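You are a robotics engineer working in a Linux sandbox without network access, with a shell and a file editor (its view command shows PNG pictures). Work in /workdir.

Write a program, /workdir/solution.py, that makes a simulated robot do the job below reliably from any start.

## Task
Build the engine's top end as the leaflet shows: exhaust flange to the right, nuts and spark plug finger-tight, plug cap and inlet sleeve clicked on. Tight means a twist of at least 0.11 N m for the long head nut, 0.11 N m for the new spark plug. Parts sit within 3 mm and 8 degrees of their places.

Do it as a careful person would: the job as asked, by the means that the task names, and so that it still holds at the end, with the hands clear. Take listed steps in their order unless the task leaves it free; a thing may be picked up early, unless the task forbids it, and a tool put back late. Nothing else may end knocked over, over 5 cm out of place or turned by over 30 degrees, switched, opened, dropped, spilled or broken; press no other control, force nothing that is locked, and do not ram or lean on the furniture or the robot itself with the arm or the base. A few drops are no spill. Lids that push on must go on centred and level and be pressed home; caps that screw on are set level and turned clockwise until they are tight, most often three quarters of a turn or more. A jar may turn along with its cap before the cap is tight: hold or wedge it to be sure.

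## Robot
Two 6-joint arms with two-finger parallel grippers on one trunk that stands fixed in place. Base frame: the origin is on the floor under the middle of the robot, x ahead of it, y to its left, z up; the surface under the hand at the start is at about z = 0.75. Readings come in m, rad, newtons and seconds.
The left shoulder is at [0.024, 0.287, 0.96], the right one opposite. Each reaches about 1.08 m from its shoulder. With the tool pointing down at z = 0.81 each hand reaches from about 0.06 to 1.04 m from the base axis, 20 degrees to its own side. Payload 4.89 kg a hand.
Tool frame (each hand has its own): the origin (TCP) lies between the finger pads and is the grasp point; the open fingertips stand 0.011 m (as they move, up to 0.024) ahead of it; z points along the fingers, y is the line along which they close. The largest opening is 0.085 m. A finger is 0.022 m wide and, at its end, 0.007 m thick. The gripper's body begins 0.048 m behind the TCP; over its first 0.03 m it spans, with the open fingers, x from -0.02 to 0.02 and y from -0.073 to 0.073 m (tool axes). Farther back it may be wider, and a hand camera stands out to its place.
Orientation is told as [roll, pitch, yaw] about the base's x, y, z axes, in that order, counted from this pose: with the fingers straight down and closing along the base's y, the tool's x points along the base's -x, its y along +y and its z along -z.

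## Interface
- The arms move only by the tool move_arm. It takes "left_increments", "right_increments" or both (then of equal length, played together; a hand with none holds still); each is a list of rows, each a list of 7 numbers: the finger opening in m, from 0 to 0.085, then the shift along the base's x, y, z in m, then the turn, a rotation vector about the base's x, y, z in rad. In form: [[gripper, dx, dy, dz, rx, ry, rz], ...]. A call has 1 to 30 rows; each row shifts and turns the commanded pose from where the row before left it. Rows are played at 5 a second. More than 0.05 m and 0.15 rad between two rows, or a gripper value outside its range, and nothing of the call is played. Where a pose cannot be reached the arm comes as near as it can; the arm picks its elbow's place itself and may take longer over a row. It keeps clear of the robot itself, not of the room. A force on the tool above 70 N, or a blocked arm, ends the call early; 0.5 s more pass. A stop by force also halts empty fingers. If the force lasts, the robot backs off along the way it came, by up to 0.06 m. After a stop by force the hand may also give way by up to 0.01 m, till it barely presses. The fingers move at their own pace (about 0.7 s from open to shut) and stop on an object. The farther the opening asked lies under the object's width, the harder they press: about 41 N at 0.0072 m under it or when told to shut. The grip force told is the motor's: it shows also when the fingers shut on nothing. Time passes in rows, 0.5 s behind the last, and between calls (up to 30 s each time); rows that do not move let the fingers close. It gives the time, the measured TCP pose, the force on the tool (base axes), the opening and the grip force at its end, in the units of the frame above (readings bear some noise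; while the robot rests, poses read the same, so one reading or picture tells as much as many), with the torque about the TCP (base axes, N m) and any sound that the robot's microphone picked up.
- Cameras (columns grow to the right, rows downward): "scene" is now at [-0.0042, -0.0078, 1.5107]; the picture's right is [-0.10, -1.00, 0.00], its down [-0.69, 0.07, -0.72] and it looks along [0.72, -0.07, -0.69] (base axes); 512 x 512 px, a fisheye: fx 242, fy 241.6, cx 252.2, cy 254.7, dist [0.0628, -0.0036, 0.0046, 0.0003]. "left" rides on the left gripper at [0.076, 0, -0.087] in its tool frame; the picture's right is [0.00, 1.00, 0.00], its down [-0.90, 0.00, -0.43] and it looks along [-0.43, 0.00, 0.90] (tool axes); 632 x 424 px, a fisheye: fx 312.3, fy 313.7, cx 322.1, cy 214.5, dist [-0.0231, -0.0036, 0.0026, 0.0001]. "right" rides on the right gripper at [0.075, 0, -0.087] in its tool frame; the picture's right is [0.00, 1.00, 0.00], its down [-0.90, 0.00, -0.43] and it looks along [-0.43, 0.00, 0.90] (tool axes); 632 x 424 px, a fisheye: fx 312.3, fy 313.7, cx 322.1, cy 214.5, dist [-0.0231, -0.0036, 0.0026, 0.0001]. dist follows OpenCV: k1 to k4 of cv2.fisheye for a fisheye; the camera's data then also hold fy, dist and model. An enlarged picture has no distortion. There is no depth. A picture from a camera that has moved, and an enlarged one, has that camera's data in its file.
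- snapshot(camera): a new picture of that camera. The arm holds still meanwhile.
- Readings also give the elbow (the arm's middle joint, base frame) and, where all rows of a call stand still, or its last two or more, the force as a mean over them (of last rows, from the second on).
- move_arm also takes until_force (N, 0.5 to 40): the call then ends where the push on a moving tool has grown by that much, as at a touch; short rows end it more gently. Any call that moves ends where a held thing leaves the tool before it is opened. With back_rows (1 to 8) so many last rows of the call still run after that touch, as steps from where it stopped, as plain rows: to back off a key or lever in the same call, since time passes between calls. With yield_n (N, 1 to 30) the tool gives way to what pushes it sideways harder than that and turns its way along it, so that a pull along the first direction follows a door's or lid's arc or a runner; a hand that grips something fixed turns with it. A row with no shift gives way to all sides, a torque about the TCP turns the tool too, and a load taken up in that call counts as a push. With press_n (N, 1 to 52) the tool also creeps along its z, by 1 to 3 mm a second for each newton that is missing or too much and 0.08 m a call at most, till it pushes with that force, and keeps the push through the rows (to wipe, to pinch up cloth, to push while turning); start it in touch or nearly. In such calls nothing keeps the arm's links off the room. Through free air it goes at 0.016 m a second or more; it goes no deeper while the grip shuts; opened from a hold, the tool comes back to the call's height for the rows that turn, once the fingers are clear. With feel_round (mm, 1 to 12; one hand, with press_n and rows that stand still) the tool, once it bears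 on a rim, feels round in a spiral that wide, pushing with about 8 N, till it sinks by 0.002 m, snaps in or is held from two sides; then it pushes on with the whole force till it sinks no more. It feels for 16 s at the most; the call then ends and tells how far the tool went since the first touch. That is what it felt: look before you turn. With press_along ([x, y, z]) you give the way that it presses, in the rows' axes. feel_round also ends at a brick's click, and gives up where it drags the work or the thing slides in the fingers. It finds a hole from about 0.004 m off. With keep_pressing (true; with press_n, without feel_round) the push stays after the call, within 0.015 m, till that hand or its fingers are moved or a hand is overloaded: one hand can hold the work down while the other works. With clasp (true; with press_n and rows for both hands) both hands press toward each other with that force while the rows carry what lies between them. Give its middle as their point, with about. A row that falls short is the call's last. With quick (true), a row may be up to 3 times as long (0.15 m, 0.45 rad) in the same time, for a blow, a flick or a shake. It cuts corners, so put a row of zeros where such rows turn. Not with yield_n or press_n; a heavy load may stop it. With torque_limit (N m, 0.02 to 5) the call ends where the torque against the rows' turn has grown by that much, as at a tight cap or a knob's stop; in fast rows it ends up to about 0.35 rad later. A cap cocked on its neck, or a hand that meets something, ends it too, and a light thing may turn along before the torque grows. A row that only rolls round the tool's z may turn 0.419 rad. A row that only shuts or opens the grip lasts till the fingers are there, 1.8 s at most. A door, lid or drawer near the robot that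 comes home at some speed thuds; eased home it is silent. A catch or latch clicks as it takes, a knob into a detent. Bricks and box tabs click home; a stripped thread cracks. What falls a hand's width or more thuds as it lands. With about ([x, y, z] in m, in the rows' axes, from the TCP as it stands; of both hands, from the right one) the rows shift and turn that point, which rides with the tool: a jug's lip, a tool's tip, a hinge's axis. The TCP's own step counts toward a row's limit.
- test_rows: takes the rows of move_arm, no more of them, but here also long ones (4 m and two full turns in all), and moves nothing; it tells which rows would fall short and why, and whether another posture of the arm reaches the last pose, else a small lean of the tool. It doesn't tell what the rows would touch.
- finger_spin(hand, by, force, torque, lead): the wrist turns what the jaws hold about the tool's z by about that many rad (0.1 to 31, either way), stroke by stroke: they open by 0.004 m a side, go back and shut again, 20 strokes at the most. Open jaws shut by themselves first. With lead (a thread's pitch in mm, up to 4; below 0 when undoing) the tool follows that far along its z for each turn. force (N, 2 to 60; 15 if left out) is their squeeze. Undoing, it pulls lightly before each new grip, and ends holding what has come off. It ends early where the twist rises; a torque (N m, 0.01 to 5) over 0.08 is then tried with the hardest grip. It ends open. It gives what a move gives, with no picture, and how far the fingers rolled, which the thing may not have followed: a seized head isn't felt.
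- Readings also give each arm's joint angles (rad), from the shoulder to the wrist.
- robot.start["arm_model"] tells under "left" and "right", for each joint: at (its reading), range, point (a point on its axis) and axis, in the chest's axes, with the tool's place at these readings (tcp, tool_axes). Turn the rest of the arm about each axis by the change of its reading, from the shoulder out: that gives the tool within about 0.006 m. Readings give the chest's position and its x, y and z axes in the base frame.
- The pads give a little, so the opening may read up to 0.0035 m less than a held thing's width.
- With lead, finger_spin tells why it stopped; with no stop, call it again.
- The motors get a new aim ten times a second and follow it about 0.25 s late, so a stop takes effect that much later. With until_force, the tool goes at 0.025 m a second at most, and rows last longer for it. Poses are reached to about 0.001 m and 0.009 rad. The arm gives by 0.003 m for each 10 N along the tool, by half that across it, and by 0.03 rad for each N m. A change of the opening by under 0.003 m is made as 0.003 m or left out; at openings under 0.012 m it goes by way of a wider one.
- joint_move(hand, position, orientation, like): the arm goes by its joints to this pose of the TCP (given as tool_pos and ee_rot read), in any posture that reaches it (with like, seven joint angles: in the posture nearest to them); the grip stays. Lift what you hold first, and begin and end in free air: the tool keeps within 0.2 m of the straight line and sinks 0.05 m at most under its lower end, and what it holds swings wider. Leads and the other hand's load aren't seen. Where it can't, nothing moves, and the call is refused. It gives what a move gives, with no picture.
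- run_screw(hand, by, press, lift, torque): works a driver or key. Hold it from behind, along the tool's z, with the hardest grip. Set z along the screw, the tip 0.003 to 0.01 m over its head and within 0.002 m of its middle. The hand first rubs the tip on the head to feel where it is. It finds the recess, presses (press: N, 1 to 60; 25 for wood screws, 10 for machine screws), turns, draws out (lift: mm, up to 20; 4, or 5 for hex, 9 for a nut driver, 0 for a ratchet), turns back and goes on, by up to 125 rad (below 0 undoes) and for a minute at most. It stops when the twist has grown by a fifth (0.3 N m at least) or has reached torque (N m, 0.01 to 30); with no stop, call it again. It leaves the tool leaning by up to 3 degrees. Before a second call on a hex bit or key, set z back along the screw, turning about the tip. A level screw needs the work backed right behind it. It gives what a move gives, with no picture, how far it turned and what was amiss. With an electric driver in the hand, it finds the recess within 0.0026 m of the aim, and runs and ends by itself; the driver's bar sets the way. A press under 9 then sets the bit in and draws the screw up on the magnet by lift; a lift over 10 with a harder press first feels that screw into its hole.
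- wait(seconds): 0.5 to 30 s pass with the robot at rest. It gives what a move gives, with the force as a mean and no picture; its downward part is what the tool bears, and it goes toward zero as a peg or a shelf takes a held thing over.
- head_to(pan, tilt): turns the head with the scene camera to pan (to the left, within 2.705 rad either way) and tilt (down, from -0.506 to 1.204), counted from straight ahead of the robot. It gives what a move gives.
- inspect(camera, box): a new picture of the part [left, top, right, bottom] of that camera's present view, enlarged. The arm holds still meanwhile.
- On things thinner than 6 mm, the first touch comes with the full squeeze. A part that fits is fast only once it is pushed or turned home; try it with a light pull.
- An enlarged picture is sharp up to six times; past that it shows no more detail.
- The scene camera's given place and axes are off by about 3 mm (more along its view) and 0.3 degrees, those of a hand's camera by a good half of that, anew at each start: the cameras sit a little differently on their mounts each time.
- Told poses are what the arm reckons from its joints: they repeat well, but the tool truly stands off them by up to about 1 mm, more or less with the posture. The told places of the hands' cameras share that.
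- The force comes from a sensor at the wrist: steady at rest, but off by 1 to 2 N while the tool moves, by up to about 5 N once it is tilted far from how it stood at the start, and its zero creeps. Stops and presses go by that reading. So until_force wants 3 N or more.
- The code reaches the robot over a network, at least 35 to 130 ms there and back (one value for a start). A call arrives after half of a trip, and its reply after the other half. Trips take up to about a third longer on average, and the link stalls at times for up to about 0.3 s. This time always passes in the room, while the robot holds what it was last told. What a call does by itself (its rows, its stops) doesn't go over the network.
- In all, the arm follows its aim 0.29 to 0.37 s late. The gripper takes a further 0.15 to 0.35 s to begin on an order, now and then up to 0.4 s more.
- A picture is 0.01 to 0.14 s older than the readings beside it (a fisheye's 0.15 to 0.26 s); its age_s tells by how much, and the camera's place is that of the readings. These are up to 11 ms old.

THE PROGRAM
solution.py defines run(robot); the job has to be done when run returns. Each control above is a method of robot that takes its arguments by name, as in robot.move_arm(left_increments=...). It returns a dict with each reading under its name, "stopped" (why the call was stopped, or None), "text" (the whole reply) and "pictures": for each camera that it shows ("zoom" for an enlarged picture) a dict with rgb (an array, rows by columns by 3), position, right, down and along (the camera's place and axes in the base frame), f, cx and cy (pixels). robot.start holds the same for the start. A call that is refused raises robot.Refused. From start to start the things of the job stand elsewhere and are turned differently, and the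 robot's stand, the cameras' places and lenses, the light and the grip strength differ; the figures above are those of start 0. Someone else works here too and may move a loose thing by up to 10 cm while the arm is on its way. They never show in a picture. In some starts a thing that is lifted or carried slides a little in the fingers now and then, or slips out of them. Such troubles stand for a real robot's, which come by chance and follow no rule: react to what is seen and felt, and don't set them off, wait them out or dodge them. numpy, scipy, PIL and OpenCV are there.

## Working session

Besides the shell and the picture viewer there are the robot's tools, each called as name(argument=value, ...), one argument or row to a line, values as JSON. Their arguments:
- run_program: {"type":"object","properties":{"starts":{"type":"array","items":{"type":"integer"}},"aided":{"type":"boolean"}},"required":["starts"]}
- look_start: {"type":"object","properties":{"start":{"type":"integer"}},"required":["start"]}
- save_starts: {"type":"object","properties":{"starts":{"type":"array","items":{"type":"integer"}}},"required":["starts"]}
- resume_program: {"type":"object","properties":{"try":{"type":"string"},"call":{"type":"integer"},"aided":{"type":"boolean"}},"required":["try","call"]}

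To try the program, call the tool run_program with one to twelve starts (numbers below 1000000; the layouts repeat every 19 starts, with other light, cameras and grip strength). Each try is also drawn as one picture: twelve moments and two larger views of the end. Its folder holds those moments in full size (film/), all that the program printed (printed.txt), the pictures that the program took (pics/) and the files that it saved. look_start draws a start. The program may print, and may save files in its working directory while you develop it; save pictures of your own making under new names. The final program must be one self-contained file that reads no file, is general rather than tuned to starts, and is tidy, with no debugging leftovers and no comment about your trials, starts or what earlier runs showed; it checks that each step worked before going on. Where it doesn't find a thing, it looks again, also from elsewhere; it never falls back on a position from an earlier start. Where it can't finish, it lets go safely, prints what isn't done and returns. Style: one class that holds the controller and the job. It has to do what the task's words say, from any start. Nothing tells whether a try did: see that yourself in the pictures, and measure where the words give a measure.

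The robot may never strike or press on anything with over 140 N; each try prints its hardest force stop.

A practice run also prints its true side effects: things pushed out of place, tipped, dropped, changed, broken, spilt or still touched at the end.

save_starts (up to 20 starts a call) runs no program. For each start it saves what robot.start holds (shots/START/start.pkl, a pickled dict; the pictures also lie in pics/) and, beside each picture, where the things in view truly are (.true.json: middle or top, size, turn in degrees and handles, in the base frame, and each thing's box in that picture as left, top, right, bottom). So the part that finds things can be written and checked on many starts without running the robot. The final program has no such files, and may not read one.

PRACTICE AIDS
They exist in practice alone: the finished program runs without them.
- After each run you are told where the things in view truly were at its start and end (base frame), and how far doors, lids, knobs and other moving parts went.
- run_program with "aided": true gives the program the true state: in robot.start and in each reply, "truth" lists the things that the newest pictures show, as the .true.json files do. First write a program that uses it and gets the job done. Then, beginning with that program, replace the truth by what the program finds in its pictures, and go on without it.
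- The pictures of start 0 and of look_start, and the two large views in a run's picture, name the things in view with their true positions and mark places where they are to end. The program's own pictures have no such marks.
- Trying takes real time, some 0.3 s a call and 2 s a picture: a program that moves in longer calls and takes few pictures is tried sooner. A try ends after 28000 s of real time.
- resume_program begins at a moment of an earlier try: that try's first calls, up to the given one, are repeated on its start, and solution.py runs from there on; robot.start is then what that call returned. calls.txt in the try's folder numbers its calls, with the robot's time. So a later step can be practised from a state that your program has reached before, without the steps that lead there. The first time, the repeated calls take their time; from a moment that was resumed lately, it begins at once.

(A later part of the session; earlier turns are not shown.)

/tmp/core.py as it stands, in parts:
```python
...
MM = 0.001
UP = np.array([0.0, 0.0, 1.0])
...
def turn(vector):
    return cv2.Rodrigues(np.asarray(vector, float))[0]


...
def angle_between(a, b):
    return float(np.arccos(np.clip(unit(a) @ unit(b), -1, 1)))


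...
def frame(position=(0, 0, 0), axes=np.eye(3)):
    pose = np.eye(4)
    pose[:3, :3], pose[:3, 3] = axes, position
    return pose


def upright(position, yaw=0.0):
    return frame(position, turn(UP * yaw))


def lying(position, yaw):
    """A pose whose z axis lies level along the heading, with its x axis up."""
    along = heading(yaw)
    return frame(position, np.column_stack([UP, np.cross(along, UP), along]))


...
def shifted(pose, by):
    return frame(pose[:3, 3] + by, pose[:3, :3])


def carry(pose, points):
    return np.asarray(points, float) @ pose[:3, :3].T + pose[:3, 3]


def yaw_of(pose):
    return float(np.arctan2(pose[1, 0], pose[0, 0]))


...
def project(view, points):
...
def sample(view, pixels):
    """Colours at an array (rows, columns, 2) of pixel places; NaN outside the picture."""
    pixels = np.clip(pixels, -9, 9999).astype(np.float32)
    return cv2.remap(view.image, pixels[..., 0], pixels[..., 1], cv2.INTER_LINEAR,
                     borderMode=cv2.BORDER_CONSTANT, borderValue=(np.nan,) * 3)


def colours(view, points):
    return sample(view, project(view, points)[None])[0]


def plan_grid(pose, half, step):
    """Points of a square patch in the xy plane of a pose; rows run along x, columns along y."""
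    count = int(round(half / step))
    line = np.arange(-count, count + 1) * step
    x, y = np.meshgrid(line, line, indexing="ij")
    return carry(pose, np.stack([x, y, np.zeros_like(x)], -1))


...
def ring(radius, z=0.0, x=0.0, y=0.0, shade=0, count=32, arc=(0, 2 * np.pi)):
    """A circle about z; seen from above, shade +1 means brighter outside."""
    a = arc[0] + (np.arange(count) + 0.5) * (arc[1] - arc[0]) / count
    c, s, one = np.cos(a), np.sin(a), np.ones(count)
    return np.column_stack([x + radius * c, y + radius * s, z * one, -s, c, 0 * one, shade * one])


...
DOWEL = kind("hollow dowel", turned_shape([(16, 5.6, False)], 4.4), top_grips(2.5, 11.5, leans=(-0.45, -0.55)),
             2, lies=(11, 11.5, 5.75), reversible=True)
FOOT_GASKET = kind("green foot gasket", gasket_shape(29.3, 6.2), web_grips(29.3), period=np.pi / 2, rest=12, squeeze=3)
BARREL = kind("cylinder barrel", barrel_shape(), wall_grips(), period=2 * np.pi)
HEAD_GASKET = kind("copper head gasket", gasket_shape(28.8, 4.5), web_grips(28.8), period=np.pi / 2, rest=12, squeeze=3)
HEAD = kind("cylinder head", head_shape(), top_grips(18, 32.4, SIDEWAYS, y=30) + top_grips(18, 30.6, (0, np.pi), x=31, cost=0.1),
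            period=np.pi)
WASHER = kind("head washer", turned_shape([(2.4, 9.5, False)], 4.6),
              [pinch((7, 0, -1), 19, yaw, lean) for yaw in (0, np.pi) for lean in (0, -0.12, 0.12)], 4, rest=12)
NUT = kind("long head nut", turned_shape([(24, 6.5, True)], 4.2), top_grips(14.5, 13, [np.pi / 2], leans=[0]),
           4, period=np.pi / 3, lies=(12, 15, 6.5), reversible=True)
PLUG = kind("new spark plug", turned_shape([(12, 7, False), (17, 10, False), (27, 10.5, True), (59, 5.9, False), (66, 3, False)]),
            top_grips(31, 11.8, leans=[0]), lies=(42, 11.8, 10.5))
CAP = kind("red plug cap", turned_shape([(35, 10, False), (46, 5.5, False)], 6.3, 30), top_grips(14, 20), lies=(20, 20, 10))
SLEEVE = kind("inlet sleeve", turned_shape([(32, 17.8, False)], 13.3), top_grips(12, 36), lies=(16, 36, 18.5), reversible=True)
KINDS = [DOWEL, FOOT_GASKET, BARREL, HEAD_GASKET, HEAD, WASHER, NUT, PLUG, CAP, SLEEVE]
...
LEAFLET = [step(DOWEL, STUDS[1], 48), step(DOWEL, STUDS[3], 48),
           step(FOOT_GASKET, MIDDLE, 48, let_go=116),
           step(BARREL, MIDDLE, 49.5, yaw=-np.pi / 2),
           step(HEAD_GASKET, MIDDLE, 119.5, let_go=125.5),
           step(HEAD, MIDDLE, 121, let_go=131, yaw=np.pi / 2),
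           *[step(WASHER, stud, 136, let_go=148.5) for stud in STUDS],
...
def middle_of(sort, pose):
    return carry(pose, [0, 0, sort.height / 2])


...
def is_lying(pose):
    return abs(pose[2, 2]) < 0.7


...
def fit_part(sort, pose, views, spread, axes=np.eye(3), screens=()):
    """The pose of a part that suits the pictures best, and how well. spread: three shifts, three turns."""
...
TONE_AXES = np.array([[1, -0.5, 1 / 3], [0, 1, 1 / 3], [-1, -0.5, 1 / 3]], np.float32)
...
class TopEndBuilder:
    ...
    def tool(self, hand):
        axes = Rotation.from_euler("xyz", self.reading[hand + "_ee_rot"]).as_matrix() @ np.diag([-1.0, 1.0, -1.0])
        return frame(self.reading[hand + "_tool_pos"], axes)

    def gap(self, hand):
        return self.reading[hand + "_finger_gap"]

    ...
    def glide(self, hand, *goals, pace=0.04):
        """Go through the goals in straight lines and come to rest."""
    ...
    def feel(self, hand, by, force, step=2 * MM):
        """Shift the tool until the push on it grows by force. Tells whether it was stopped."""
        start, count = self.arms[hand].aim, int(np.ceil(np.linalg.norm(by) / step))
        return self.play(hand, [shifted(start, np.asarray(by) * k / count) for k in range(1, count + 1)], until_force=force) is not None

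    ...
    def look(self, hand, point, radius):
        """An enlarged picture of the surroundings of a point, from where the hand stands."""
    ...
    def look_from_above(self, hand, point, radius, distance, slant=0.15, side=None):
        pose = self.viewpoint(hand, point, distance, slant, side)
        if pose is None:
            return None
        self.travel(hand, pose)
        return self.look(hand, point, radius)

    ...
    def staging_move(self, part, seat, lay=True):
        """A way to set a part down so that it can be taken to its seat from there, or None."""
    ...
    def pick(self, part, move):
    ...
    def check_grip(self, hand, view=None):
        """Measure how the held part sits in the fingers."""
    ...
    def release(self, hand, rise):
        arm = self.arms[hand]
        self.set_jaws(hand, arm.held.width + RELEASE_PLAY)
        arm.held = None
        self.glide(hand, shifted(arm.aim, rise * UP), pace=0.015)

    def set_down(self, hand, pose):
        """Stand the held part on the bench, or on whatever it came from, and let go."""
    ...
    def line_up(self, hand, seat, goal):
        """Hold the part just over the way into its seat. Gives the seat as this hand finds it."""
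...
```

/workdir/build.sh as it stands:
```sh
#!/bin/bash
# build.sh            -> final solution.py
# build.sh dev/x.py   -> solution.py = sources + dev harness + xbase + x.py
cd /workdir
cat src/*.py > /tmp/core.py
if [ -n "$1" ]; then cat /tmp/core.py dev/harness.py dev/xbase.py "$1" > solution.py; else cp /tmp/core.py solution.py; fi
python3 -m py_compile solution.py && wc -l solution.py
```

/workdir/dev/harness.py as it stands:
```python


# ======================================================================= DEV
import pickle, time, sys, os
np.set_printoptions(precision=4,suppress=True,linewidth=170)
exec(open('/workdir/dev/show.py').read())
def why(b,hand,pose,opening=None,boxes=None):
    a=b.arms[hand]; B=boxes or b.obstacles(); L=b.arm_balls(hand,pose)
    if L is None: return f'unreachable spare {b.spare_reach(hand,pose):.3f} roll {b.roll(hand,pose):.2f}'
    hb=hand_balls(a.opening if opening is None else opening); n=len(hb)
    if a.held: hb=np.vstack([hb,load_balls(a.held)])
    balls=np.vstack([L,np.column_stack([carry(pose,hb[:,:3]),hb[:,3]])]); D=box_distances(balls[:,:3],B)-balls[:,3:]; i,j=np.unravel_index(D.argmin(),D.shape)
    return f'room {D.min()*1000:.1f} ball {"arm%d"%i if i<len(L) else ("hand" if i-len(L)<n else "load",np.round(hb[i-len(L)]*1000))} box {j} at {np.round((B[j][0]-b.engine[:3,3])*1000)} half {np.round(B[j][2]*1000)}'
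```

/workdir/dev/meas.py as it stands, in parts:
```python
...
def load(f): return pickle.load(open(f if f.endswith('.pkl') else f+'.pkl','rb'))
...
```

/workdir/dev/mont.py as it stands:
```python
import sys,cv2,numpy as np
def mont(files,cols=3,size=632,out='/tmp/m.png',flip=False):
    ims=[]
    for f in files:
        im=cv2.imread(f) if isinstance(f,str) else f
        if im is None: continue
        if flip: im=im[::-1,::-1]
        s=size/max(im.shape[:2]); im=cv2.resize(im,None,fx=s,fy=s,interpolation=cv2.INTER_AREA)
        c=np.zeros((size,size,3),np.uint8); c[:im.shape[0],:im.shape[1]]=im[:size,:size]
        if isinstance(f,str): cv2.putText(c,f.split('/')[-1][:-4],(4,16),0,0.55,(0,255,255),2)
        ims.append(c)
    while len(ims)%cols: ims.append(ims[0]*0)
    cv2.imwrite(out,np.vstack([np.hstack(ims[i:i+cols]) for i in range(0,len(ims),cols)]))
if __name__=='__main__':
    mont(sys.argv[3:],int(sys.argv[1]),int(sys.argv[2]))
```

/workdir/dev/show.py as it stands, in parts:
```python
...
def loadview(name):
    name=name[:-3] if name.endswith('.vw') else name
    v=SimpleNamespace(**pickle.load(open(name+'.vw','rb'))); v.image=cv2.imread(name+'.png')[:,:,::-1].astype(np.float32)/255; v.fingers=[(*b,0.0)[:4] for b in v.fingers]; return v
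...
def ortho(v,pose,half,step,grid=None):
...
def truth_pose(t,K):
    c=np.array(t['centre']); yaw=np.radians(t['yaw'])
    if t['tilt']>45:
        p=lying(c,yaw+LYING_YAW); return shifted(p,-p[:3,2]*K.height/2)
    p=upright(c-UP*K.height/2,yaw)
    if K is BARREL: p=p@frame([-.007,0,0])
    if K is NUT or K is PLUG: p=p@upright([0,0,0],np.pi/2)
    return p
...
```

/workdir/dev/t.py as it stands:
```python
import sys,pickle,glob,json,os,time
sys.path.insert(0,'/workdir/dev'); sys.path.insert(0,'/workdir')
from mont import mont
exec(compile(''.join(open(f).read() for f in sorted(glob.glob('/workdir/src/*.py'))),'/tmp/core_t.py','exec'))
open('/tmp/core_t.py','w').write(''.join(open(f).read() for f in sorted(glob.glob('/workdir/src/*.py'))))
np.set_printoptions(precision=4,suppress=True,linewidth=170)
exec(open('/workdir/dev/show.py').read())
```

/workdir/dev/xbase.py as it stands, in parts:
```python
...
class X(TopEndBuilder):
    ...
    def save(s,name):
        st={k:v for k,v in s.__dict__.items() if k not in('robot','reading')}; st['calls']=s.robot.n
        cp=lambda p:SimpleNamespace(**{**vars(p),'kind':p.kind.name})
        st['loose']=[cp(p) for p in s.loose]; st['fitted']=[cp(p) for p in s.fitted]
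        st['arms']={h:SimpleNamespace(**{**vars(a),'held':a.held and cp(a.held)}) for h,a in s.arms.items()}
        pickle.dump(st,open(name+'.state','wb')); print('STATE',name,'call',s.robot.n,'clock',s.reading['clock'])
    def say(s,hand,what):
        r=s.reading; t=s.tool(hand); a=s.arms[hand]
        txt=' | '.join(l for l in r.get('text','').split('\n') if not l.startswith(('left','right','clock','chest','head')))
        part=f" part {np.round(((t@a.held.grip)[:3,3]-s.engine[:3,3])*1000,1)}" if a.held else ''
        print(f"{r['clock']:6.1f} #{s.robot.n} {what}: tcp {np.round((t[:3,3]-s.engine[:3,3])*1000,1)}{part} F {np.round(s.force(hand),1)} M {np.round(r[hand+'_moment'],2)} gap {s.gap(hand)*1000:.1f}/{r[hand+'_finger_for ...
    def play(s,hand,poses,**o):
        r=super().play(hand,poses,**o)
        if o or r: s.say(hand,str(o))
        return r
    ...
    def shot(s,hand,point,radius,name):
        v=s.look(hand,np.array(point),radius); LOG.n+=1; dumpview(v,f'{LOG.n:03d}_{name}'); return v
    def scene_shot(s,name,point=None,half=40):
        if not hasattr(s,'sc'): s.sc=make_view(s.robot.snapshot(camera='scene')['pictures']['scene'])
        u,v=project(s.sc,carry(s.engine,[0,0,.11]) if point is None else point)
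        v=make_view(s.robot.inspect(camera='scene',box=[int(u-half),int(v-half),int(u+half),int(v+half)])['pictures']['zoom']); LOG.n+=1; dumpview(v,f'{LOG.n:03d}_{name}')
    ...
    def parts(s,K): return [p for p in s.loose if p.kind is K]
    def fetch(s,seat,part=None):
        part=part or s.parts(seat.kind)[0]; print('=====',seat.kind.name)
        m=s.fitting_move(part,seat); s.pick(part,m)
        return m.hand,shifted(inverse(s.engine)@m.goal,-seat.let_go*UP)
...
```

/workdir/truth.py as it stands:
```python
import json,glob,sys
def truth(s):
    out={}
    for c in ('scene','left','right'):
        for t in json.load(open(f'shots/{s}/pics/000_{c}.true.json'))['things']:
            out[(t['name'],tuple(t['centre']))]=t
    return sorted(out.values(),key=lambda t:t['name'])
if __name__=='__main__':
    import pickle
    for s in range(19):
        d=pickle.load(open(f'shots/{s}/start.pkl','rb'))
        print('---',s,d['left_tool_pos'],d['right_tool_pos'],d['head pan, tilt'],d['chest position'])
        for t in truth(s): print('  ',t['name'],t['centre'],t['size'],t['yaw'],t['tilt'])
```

View /tmp/m.png

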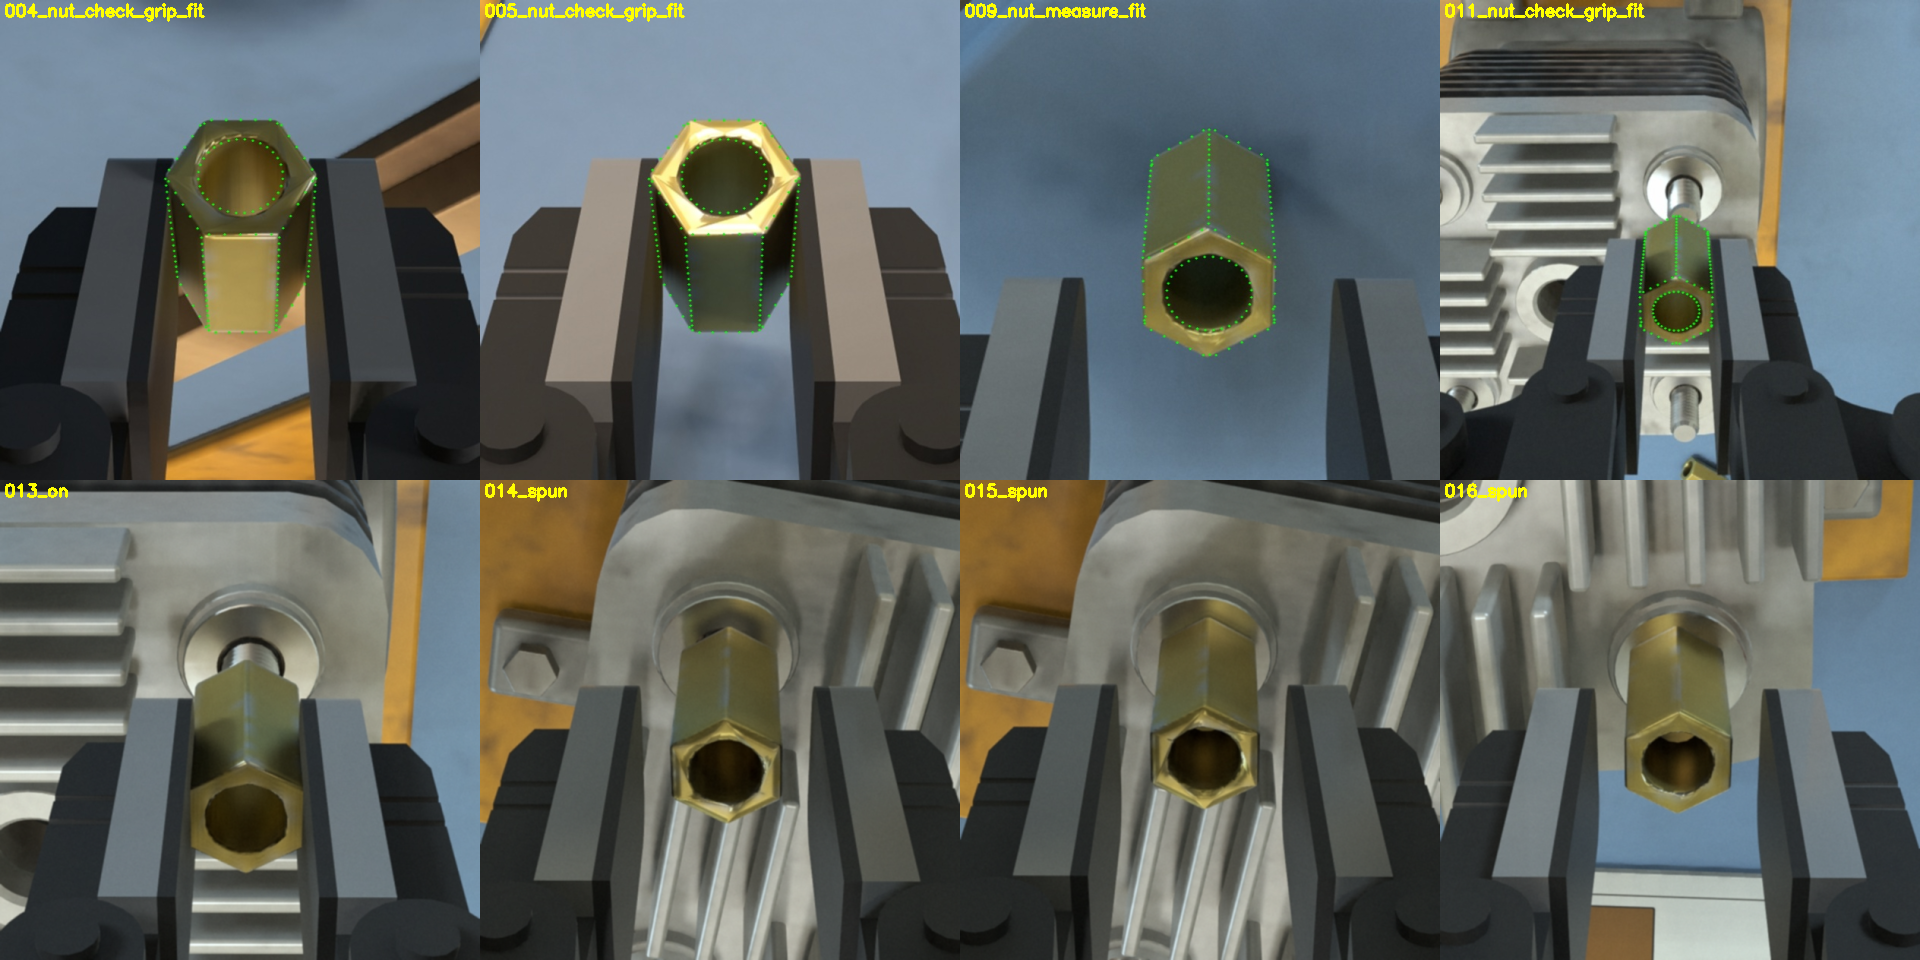

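```bash
cd /workdir/dev && cat > m3.py <<'EOF'
from t import *
for n,z in (('013_on',152),('014_spun',146),('015_spun',141),('016_spun',139)):
    v=loadview('../runs/015_start0/'+n); yaw=yaw_of(v.tool)+np.pi/2
    p,q=fit_part(NUT,upright([.7745+.0325,-.0693+.0325,.75+z*MM],yaw),[v],[.5*MM,.5*MM,2*MM,0,0,.05])
    print(n,np.round((p[:3,3]-[.7745,-.0693,.75])*1000,1),round(q,2),np.degrees(yaw_of(v.tool)))
EOF
python3 m3.py; tail -12 ../runs/015_start0/calls.txt
```

```text
013_on [ 31.4  32.4 152.9] 0.71 89.81644304640844
014_spun [ 32.5  32.6 145.1] 0.62 9.888830625658596
015_spun [ 32.3  32.6 142.4] 0.64 10.519084200302483
016_spun [ 32.7  32.1 140. ] 0.79 177.88005615801595
273 514.2 s move_arm
274 514.4 s inspect
275 516.0 s move_arm
276 517.4 s move_arm
277 519.6 s move_arm
278 519.7 s inspect
279 582.1 s finger_spin
280 582.2 s inspect
281 645.6 s finger_spin
282 645.7 s inspect
283 691.4 s finger_spin
284 691.5 s inspect
```

```bash
cd /workdir && cat >> dev/xbase.py <<'EOF'
    def stand(x,seat,part):
        m=x.staging_move(part,seat); print('stage',m.hand,np.round((m.goal[:3,3]-x.engine[:3,3])*1000),'lean',np.degrees(angle_between((m.goal@m.grip.tool)[:3,2],-UP)))
        x.pick(part,m); p=x.set_down(m.hand,m.goal); x.scene_shot('stood',p.pose[:3,3],25); return p
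    def spin(x,h,K,pose,torque,n=5):
        for k in range(n):
            x.reading=x.robot.finger_spin(hand=h,by=31,lead=1.25,torque=torque); x.say(h,'spin'); x.arms[h].aim=x.tool(h); x.arms[h].opening=x.gap(h); x.arms[h].held=None
            v=x.look(h,middle_of(K,pose),.05)
            p,q=fit_part(K,upright(pose[:3,3]+UP*.003,yaw_of(v.tool)+np.pi/2),[v],[.5*MM,.5*MM,3*MM,0,0,.3]); print('   at',np.round((p[:3,3]-x.engine[:3,3])*1000,1))
            if 'twist' in x.reading['text']: break
EOF
cat > dev/x6.py <<'EOF'
def run(robot):
    x=X(robot,'/workdir/runs/015_start0/lined.state'); h='left'; seat=LEAFLET[10]; a=x.arms[h]
    pose=x.engine@seat.pose
    x.feel(h,-20*MM*UP,4,1*MM)
    x.play(h,[a.aim]*3,press_n=8,feel_round=2,press_along=[0,0,-1])
    x.check_grip(h); x.say(h,'in')
    x.spin(h,NUT,pose,.22); x.glide(h,shifted(a.aim,.03*UP),pace=.015); x.fitted.append(SimpleNamespace(kind=NUT,pose=pose)); x.save('nut')
    seat=LEAFLET[14]
    p=x.stand(seat,x.parts(PLUG)[0]); x.save('stood')
    h,goal=x.fetch(seat,p); a=x.arms[h]
    pose=x.line_up(h,seat,goal); x.save('lined')
    x.feel(h,-20*MM*UP,4,1*MM)
    x.play(h,[a.aim]*3,press_n=8,feel_round=2,press_along=[0,0,-1])
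    x.check_grip(h); x.say(h,'in')
    x.spin(h,PLUG,pose,.22); x.glide(h,shifted(a.aim,.05*UP),pace=.015); x.fitted.append(SimpleNamespace(kind=PLUG,pose=pose)); x.save('plug')
EOF
./build.sh dev/x6.py
```

```text
1320 solution.py
```

resume_program(
  try="015_start0",
  call=276,
)

```text
start 0: the program crashed; ended at 539 s after 2 calls; force stops 0; side effects: none; picture: runs/016_start0/film.png
truly, at the start (base frame, m): green foot gasket middle [0.805, 0.265, 0.763], turned -90.0 degrees; cylinder barrel middle [0.687, 0.119, 0.785], turned -142.0 degrees; copper head gasket middle [0.682, 0.265, 0.763], turned -90.0 degrees; cylinder head middle [0.855, 0.105, 0.765], turned 160.0 degrees; hollow dowel middle [0.664, -0.312, 0.758], turned -89.0 degrees; hollow dowel middle [0.685, -0.345, 0.758], turned 71.0 degrees; head washer middle [0.743, -0.218, 0.763], turned -90.0 degrees; head washer middle [0.651, -0.218, 0.763], turned -90.0 degrees; head washer middle [0.697, -0.218, 0.763], turned -90.0 degrees; head washer middle [0.789, -0.218, 0.763], turned -90.0 degrees; long head nut middle [0.622, -0.158, 0.756], turned 84.0 degrees; long head nut middle [0.646, -0.271, 0.756], turned 130.0 degrees; long head nut middle [0.85, -0.34, 0.756], turned 0.0 degrees; long head nut middle [0.819, -0.275, 0.756], turned 53.0 degrees; new spark plug middle [0.683, -0.541, 0.76], turned -117.0 degrees; red plug cap middle [0.788, -0.367, 0.76], turned -49.0 degrees
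truly, at the end (base frame, m): green foot gasket middle [0.775, -0.071, 0.799], turned -180.0 degrees; cylinder barrel middle [0.775, -0.077, 0.834], turned -90.0 degrees; copper head gasket middle [0.775, -0.069, 0.87], turned 0.0 degrees; cylinder head middle [0.775, -0.07, 0.886], turned -90.0 degrees; hollow dowel middle [0.743, -0.038, 0.806], turned 67.0 degrees; hollow dowel middle [0.807, -0.103, 0.806], turned -1.0 degrees; head washer middle [0.808, -0.037, 0.888], turned -43.0 degrees; head washer middle [0.742, -0.037, 0.888], turned -134.0 degrees; head washer middle [0.742, -0.103, 0.888], turned -45.0 degrees; head washer middle [0.807, -0.102, 0.888], turned -135.0 degrees; long head nut middle [0.622, -0.158, 0.756], turned 84.0 degrees; long head nut middle [0.632, -0.269, 0.757], turned 110.0 degrees; long head nut middle [0.85, -0.34, 0.756], turned 0.0 degrees; long head nut middle [0.819, -0.275, 0.756], turned 53.0 degrees; new spark plug middle [0.683, -0.541, 0.76], turned -117.0 degrees; red plug cap middle [0.783, -0.446, 0.76], turned -140.0 degrees
 521.8 #277 {'until_force': 4}: tcp [ 32.7  33.2 177.5] part [ 32.2  32.8 139.3] F [-0.7 -1.   1.1] M [ 0.14 -0.07  0.01] gap 2.4/0.1 stopped in row 20 (left hand): the force on the tool changed by as much as was asked; the commanded pose now lies on the row's line, as far along as the tool got
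 539.1 #278 {'press_n': 8, 'feel_round': 2, 'press_along': [0, 0, -1]}: tcp [ 33.4  33.6 177.3] part [ 33.   33.1 139.1] F [-3.5  0.7  8.9] M [0.09 0.07 0.  ] gap 2.8/1.2 the left tool went since the first touch: [0.0009, 0.0002, 0.0]
Traceback (most recent call last):
  File "solution.py", line 1311, in run
    x.check_grip(h); x.say(h,'in')
    ~~~~~~~~~~~~^^^
  File "solution.py", line 1134, in check_grip
    raise Setback(f"the {held.kind.name} has left the fingers")
<run_path>.Setback: the long head nut has left the fingers
```

```bash
cd /workdir; ls runs/016_start0 runs/016_start0/film; sed -n '240,280p' runs/016_start0/calls.txt | tr '\n' ';'; echo;  sed -n '240,280p' runs/015_start0/calls.txt | tr '\n' ';'
```

```text
runs/016_start0:
calls.txt
film
film.png
printed.txt
solution.py

runs/016_start0/film:
00_0s.png
01_26s.png
02_51s.png
03_72s.png
04_104s.png
05_142s.png
06_183s.png
07_231s.png
08_293s.png
09_348s.png
10_433s.png
11_539s.png
240 450.9 s inspect;241 453.0 s move_arm;242 454.5 s move_arm;243 454.6 s inspect;244 460.4 s move_arm;245 460.5 s inspect;246 463.3 s move_arm;247 463.4 s inspect;248 465.1 s move_arm;249 466.7 s move_arm;250 467.8 s move_arm;251 469.7 s move_arm;252 471.5 s move_arm;253 471.6 s inspect;254 478.6 s move_arm;255 478.6 s inspect;256 480.3 s move_arm;257 482.6 s move_arm;258 484.0 s move_arm;259 485.8 s move_arm;260 487.5 s move_arm;261 487.6 s inspect;262 493.1 s move_arm;263 497.9 s move_arm;264 498.0 s inspect;265 499.9 s move_arm;266 499.9 s inspect;267 501.7 s move_arm;268 503.2 s move_arm;269 504.4 s move_arm;270 506.3 s move_arm;271 508.1 s move_arm;272 508.2 s inspect;273 513.9 s move_arm;274 514.0 s inspect;275 515.7 s move_arm;276 517.0 s move_arm;277 521.8 s move_arm;278 539.1 s move_arm;
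240 450.9 s inspect;241 453.0 s move_arm;242 454.5 s move_arm;243 454.6 s inspect;244 460.4 s move_arm;245 460.5 s inspect;246 463.3 s move_arm;247 463.4 s inspect;248 465.1 s move_arm;249 466.7 s move_arm;250 467.8 s move_arm;251 469.7 s move_arm;252 471.5 s move_arm;253 471.6 s inspect;254 478.6 s move_arm;255 478.7 s inspect;256 480.4 s move_arm;257 482.9 s move_arm;258 484.2 s move_arm;259 486.0 s move_arm;260 487.8 s move_arm;261 487.8 s inspect;262 493.3 s move_arm;263 498.1 s move_arm;264 498.2 s inspect;265 500.1 s move_arm;266 500.2 s inspect;267 501.9 s move_arm;268 503.5 s move_arm;269 504.6 s move_arm;270 506.6 s move_arm;271 508.3 s move_arm;272 508.4 s inspect;273 514.2 s move_arm;274 514.4 s inspect;275 516.0 s move_arm;276 517.4 s move_arm;277 519.6 s move_arm;278 519.7 s inspect;279 582.1 s finger_spin;280 582.2 s inspect;
```

View /workdir/runs/016_start0/film.png

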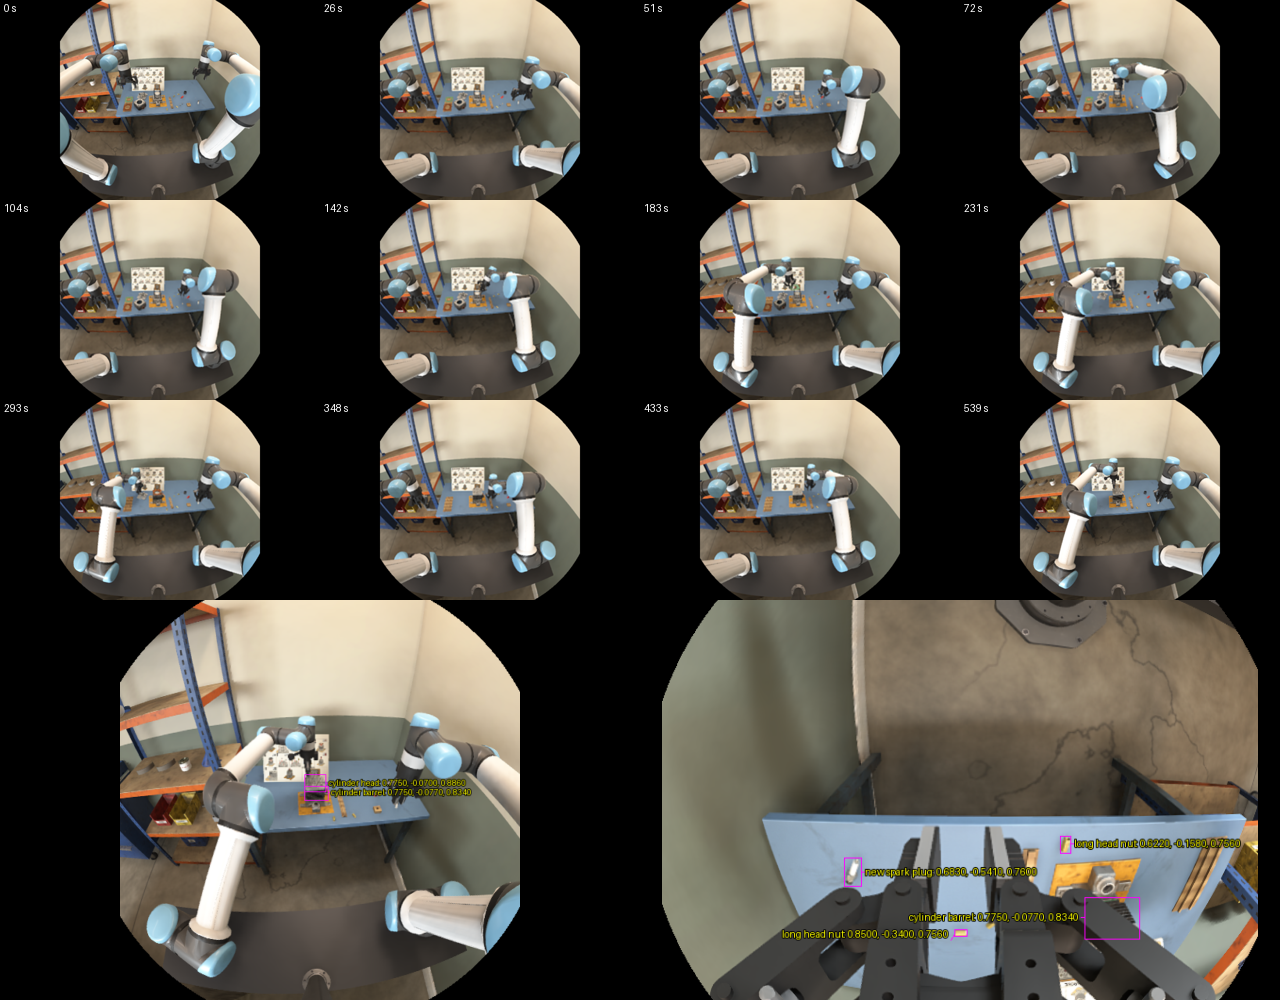

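```bash
cd /workdir && cat > dev/x6.py <<'EOF'
import json,traceback
def click(x,seat,p):
    h,goal=x.fetch(seat,p); a=x.arms[h]
    pose=x.line_up(h,seat,goal)
    x.feel(h,-45*MM*UP,4,2*MM); x.shot(h,middle_of(seat.kind,pose),.05,'touch')
    for f in (10,20,35):
        x.feel(h,-12*MM*UP,f,1*MM)
        try: x.check_grip(h)
        except Setback as e: print(e)
        x.say(h,'pushed')
    x.glide(h,shifted(a.aim,4*MM*UP),pace=.01); x.say(h,'eased')
    x.release(h,.05); x.fitted.append(SimpleNamespace(kind=seat.kind,pose=pose)); x.shot(h,middle_of(seat.kind,pose),.05,'left'); x.scene_shot('done')
def run(robot):
    x=X(robot,'/workdir/runs/014_start0/n10.state')
    T=json.load(open('/workdir/shots/0/pics/000_scene.true.json'))['things']; byname={k.name:k for k in KINDS}
    x.loose=[SimpleNamespace(kind=byname[t['name']],pose=truth_pose(t,byname[t['name']])) for t in T if 'nut' in t['name'] or 'spark' in t['name']]
    x.loose.append(SimpleNamespace(kind=SLEEVE,pose=upright([.863,-.43,.75])))
    p=lying(np.array([.783,-.446,.76]),np.radians(-140-90)); x.loose.append(SimpleNamespace(kind=CAP,pose=shifted(p,-p[:3,2]*CAP.height/2)))
    seat=LEAFLET[14]
    p=x.stand(seat,x.parts(PLUG)[0])
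    h,goal=x.fetch(seat,p); a=x.arms[h]
    pose=x.line_up(h,seat,goal)
    x.feel(h,-20*MM*UP,4,1*MM)
    x.play(h,[a.aim]*3,press_n=8,feel_round=2,press_along=[0,0,-1])
    x.check_grip(h); x.say(h,'in')
    x.spin(h,PLUG,pose,.22); x.glide(h,shifted(a.aim,.05*UP),pace=.015); x.fitted.append(SimpleNamespace(kind=PLUG,pose=pose)); x.save('plug')
    try:
        cap=x.parts(CAP)[0]; v=x.look_from_above('right',middle_of(CAP,cap.pose),.05,.2)
        cap.pose=max((fit_part(CAP,q,[v],[.003,.003,.0005,0,0,.1]) for q in (cap.pose,cap.pose@frame([0,0,CAP.height],turn([np.pi,0,0])))),key=lambda r:r[1])[0]
        click(x,LEAFLET[15],x.stand(LEAFLET[15],cap))
    except Setback: traceback.print_exc()
    click(x,LEAFLET[16],x.parts(SLEEVE)[0])
EOF
./build.sh dev/x6.py
```

```text
1337 solution.py
```

resume_program(
  try="014_start0",
  call=243,
)

```text
start 0: the program crashed; ended at 472 s after 9 calls; force stops 0; side effects: none; picture: runs/017_start0/film.png
truly, at the start (base frame, m): green foot gasket middle [0.805, 0.265, 0.763], turned -90.0 degrees; cylinder barrel middle [0.687, 0.119, 0.785], turned -142.0 degrees; copper head gasket middle [0.682, 0.265, 0.763], turned -90.0 degrees; cylinder head middle [0.855, 0.105, 0.765], turned 160.0 degrees; hollow dowel middle [0.664, -0.312, 0.758], turned -89.0 degrees; hollow dowel middle [0.685, -0.345, 0.758], turned 71.0 degrees; head washer middle [0.743, -0.218, 0.763], turned -90.0 degrees; head washer middle [0.651, -0.218, 0.763], turned -90.0 degrees; head washer middle [0.697, -0.218, 0.763], turned -90.0 degrees; head washer middle [0.789, -0.218, 0.763], turned -90.0 degrees; long head nut middle [0.622, -0.158, 0.756], turned 84.0 degrees; long head nut middle [0.646, -0.271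, 0.756], turned 130.0 degrees; long head nut middle [0.85, -0.34, 0.756], turned 0.0 degrees; long head nut middle [0.819, -0.275, 0.756], turned 53.0 degrees; new spark plug middle [0.683, -0.541, 0.76], turned -117.0 degrees; red plug cap middle [0.788, -0.367, 0.76], turned -49.0 degrees
truly, at the end (base frame, m): green foot gasket middle [0.775, -0.071, 0.799], turned -180.0 degrees; cylinder barrel middle [0.775, -0.077, 0.834], turned -90.0 degrees; copper head gasket middle [0.775, -0.069, 0.87], turned 0.0 degrees; cylinder head middle [0.775, -0.07, 0.886], turned -90.0 degrees; hollow dowel middle [0.743, -0.038, 0.806], turned 67.0 degrees; hollow dowel middle [0.807, -0.103, 0.806], turned -1.0 degrees; head washer middle [0.808, -0.037, 0.888], turned -43.0 degrees; head washer middle [0.742, -0.037, 0.888], turned -134.0 degrees; head washer middle [0.742, -0.103, 0.888], turned -45.0 degrees; head washer middle [0.807, -0.102, 0.888], turned -135.0 degrees; long head nut middle [0.622, -0.158, 0.756], turned 84.0 degrees; long head nut middle [0.646, -0.271, 0.756], turned 130.0 degrees; long head nut middle [0.85, -0.34, 0.756], turned 0.0 degrees; long head nut middle [0.819, -0.275, 0.756], turned 53.0 degrees; new spark plug middle [0.678, -0.508, 0.76], turned 65.0 degrees; red plug cap middle [0.783, -0.446, 0.76], turned -140.0 degrees
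stage right [-120.  160.    0.] lean 60.206194653197194
    fit 001_plug_measure q 0.51 shift [ 0.27  0.   -0.08] turn [ 0.   0.  -0.4]
    fit 002_plug_measure q 0.80 shift [ 1.79 -0.92  0.11] turn [0.  0.  0.3]
    fit 003_plug_measure q 0.56 shift [-0.98  0.52  0.52] turn [ 0.   0.  -0.2]
 466.9 #249 {'until_force': 6}: tcp [-109.1 -462.1   27.1] F [ 0.   0.6 -0.9] M [-0.11 -0.02 -0.01] gap 20.8/0.0 
 470.0 #251 jaws 3.8: tcp [-109.2 -462.1   27. ] F [ 0.3  1.1 -1.1] M [-0.17 -0.01 -0.04] gap 12.0/28.9 
 471.7 #252 {}: tcp [-109.4 -461.8   54.8] part [ -61.3 -486.9   38.4] F [-0.4  0.9 -1.3] M [-0.15 -0.08 -0.07] gap 3.6/0.0 stopped in row 5 (right hand): the held thing left the tool; the commanded pose is now the measured one
Traceback (most recent call last):
  File "solution.py", line 1325, in run
    p=x.stand(seat,x.parts(PLUG)[0])
  File "solution.py", line 1299, in stand
    x.pick(part,m); p=x.set_down(m.hand,m.goal); x.scene_shot('stood',p.pose[:3,3],25); return p
    ~~~~~~^^^^^^^^
  File "solution.py", line 1121, in pick
    self.glide(hand, shifted(arm.aim, 0.028 * UP), pace=0.012)
    ~~~~~~~~~~^^^^^^^^^^^^^^^^^^^^^^^^^^^^^^^^^^^^^^^^^^^^^^^^
  File "solution.py", line 821, in glide
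    raise Setback(f"the {hand} arm {stopped}")
<run_path>.Setback: the right arm stopped in row 5 (right hand): the held thing left the tool; the commanded pose is now the measured one
```

```bash
cd /workdir && ls runs/017_start0/film; python3 dev/mont.py 3 600 runs/017_start0/00[123]*fit.jpg
```

```text
00_0s.png
01_26s.png
02_44s.png
03_72s.png
04_104s.png
05_129s.png
06_172s.png
07_206s.png
08_262s.png
09_330s.png
10_388s.png
11_472s.png
```

View /tmp/m.png

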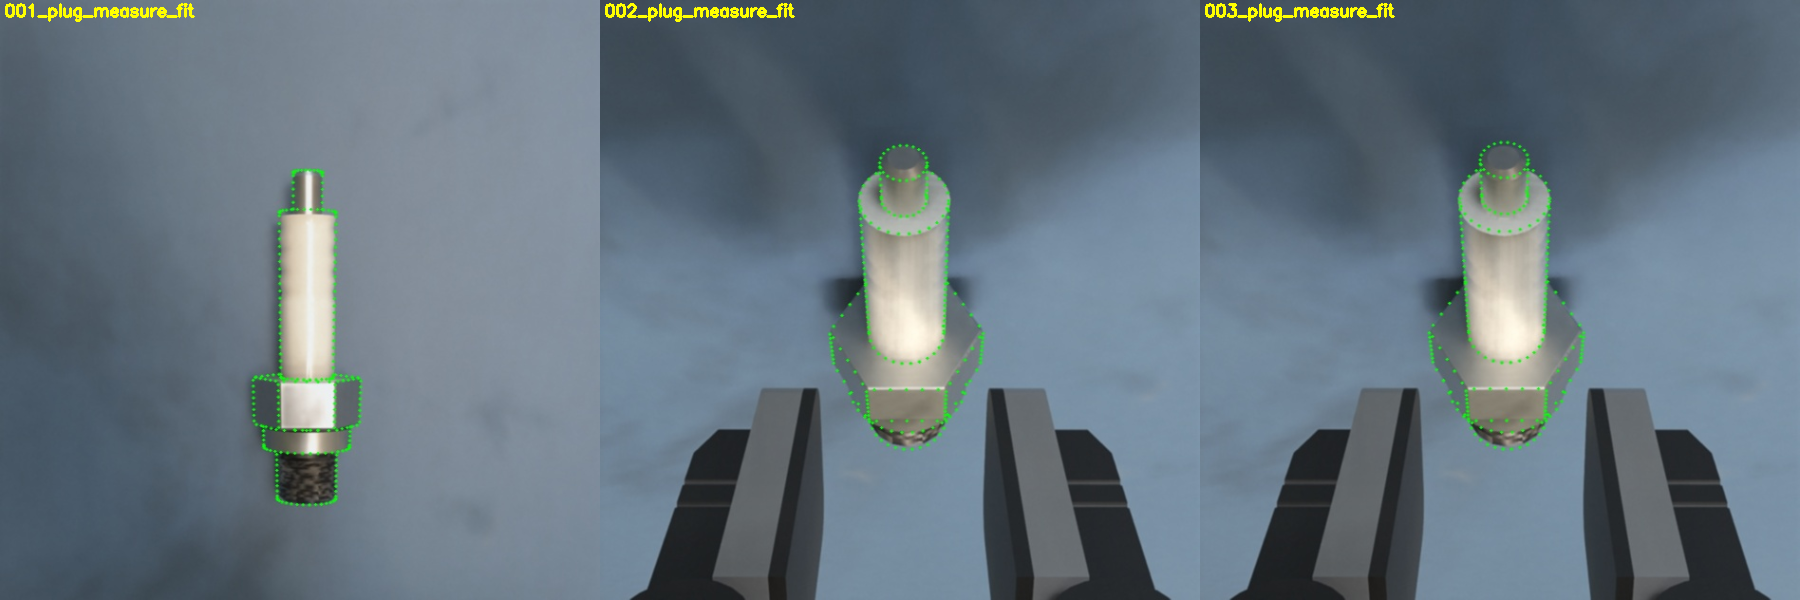

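```bash
cd /workdir/dev && cat > d2.py <<'EOF'
from t import *
os.chdir('/workdir')
from truth import truth
by={k.name:k for k in KINDS}
from collections import defaultdict
S=defaultdict(list)
for s in (1,3,6,7,9,10,11,12,13,14):
    T=truth(s)
    for f in sorted(glob.glob(f'runs/013_start{s}/s??.vw')):
        v=loadview(f)
        pts=plan_grid(frame(v.aim),.16,.002); logs=np.log(sample(v,project(v,pts))+.04); tones=logs@TONE_AXES
        cool=abs(tones[...,0]-np.nanpercentile(tones[...,0],15))<.1; ref=np.median(tones[cool],axis=0)
        S['bench'].append((tones[abs(tones[...,0]-ref[0])<.25]-ref)[::200])
        for t in T:
            if t['name'] not in by: continue
            K=by[t['name']]; p=truth_pose(t,K)
            if np.abs(p[:2,3]-v.aim[:2]).max()>.12: continue
            lie=is_lying(p)
            def add(n,P):
                c=np.log(colours(v,carry(p,np.array(P)*MM))+.04)@TONE_AXES-ref; S[n].append(c[~np.isnan(c[:,0])])
            if K in(FOOT_GASKET,HEAD_GASKET): add(K.name,ring(37,1.5,count=4,arc=(-np.pi/4,7*np.pi/4))[:,:3])
            elif K is BARREL: add('barrel top',ring(37,70,count=4,arc=(-np.pi/4,7*np.pi/4))[:,:3]); add('barrel fin',ring(49,65,count=4,arc=(-np.pi/4,7*np.pi/4))[:,:3]); add('flange',[[64,y,48] for y in(-6,0,6)])
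            elif K is HEAD: add('head',ring(40,15,count=16)[:,:3])
            elif K is WASHER: add('washer',ring(7,2.4,count=6)[:,:3])
            elif K is NUT: add('nut'+'LS'[not lie],[[6,y,z] for y in(-4.5,0,4.5) for z in(6,12,18)] if lie else ring(5.4,24,count=6)[:,:3])
            elif K is PLUG and lie: add('ceramic',[[5,y,z] for y in(-2,2) for z in(33,42,52)]); add('thread',[[6,y,z] for y in(-2,2) for z in(4,8)]); add('hex',[[9,y,22] for y in(-7,0,7)])
            elif K is CAP and lie: add('cap',[[9,y,z] for y in(-4,4) for z in(15,23,30)])
            elif K is SLEEVE: add('sleeve',ring(15.5,32,count=8)[:,:3])
            elif K is DOWEL: add('dowel'+'LS'[not lie],ring(5.1,16,count=8)[:,:3])
        E=v.engine
        for n,P in (('board',[[-95,y,3.6] for y in(-80,-50,50,80)]),('wood',[[-114+x,-341+y,20] for x in(-14,14) for y in(-14,14)])):
            P=carry(E,np.array(P)*MM)
            if np.abs(P[:,:2]-v.aim[:2]).max()<.14: c=np.log(colours(v,P)+.04)@TONE_AXES-ref; S[n].append(c[~np.isnan(c[:,0])])
for n,c in S.items():
    c=np.vstack(c); print(f'{n:20s}{len(c):6d}',*[np.round(np.percentile(c[:,k],[3,15,50,85,97]),2) for k in range(3)])
EOF
python3 d2.py; cd ..; python3 truth.py | grep -E "dowel|nut" | awk '{print $1,$2,$NF}' | sort | uniq -c
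```

```text
bench                 8371 [-0.05 -0.03  0.01  0.07  0.2 ] [-0.02 -0.01 -0.    0.01  0.01] [-0.38 -0.15  0.    0.12  0.25]
copper head gasket      40 [0.45 0.66 1.15 1.3  1.36] [-0.03 -0.01  0.02  0.06  0.09] [-0.39 -0.3   0.02  0.34  0.43]
green foot gasket       80 [0.23 0.24 0.26 0.28 0.29] [0.25 0.26 0.26 0.28 0.28] [-0.13 -0.07  0.01  0.04  0.06]
head                   176 [0.3  0.33 0.39 0.43 0.47] [-0.   -0.    0.    0.01  0.02] [-0.43 -0.15  0.17  0.39  0.62]
barrel top              43 [0.21 0.24 0.32 0.36 0.39] [-0.02 -0.    0.01  0.01  0.02] [0.17 0.31 0.42 0.53 0.63]
barrel fin              43 [0.3  0.31 0.34 0.37 0.4 ] [-0.01 -0.01 -0.    0.    0.  ] [-0.58 -0.49 -0.34 -0.21  0.  ]
flange                  30 [0.26 0.34 1.15 1.24 1.26] [-0.04 -0.03 -0.02  0.04  0.05] [-0.78 -0.52 -0.25  0.39  0.55]
dowelS                 176 [0.03 0.1  0.21 0.26 0.3 ] [-0.01 -0.01 -0.    0.    0.01] [-0.46 -0.23  0.04  0.22  0.31]
washer                 576 [0.1  0.16 0.24 0.38 0.4 ] [-0.02 -0.01  0.    0.01  0.03] [0.2  0.29 0.41 0.54 0.74]
nutL                   378 [0.16 0.44 0.72 0.86 1.01] [-0.01  0.08  0.16  0.2   0.22] [-0.54 -0.42 -0.06  0.35  0.51]
board                   16 [0.9  0.92 0.97 1.16 1.24] [0.08 0.08 0.12 0.2  0.22] [-0.13 -0.08 -0.05  0.02  0.05]
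cap                     84 [0.26 0.99 1.22 1.39 1.45] [-0.44 -0.42 -0.36 -0.29 -0.11] [-0.72 -0.61 -0.33 -0.1  -0.01]
wood                    80 [0.71 0.76 0.79 0.83 0.86] [0.05 0.05 0.06 0.07 0.08] [-0.32 -0.17  0.05  0.2   0.25]
ceramic                 72 [0.19 0.2  0.28 0.37 0.43] [-0.02 -0.01  0.    0.02  0.02] [0.3  0.34 0.42 0.49 0.65]
thread                  48 [0.27 0.3  0.36 0.4  0.42] [-0.02 -0.01 -0.    0.01  0.02] [-1.04 -0.88 -0.64 -0.46 -0.32]
hex                     36 [0.13 0.16 0.22 0.37 0.39] [-0.02 -0.01 -0.    0.01  0.01] [-0.51 -0.3  -0.01  0.42  0.48]
nutS                    12 [0.32 0.34 0.38 0.54 0.65] [0.04 0.06 0.07 0.1  0.12] [-0.15 -0.01  0.25  0.35  0.4 ]
sleeve                  48 [0.32 0.34 0.36 0.37 0.39] [-0.02 -0.02 -0.01 -0.    0.01] [-0.77 -0.66 -0.51 -0.23 -0.15]
     32 hollow dowel 0
      3 long head 0
     71 long head 90
```

```bash
cd /workdir/dev && python3 -c "
from t import *
ims=[]
for f in ('s05','s06'):
    v=loadview('../runs/013_start1/'+f); ims.append(ortho(v,shifted(v.engine,[0,0,.010]),.125,.0003,.02))
mont(ims,2,830)
"
```

```text
(no output)
```

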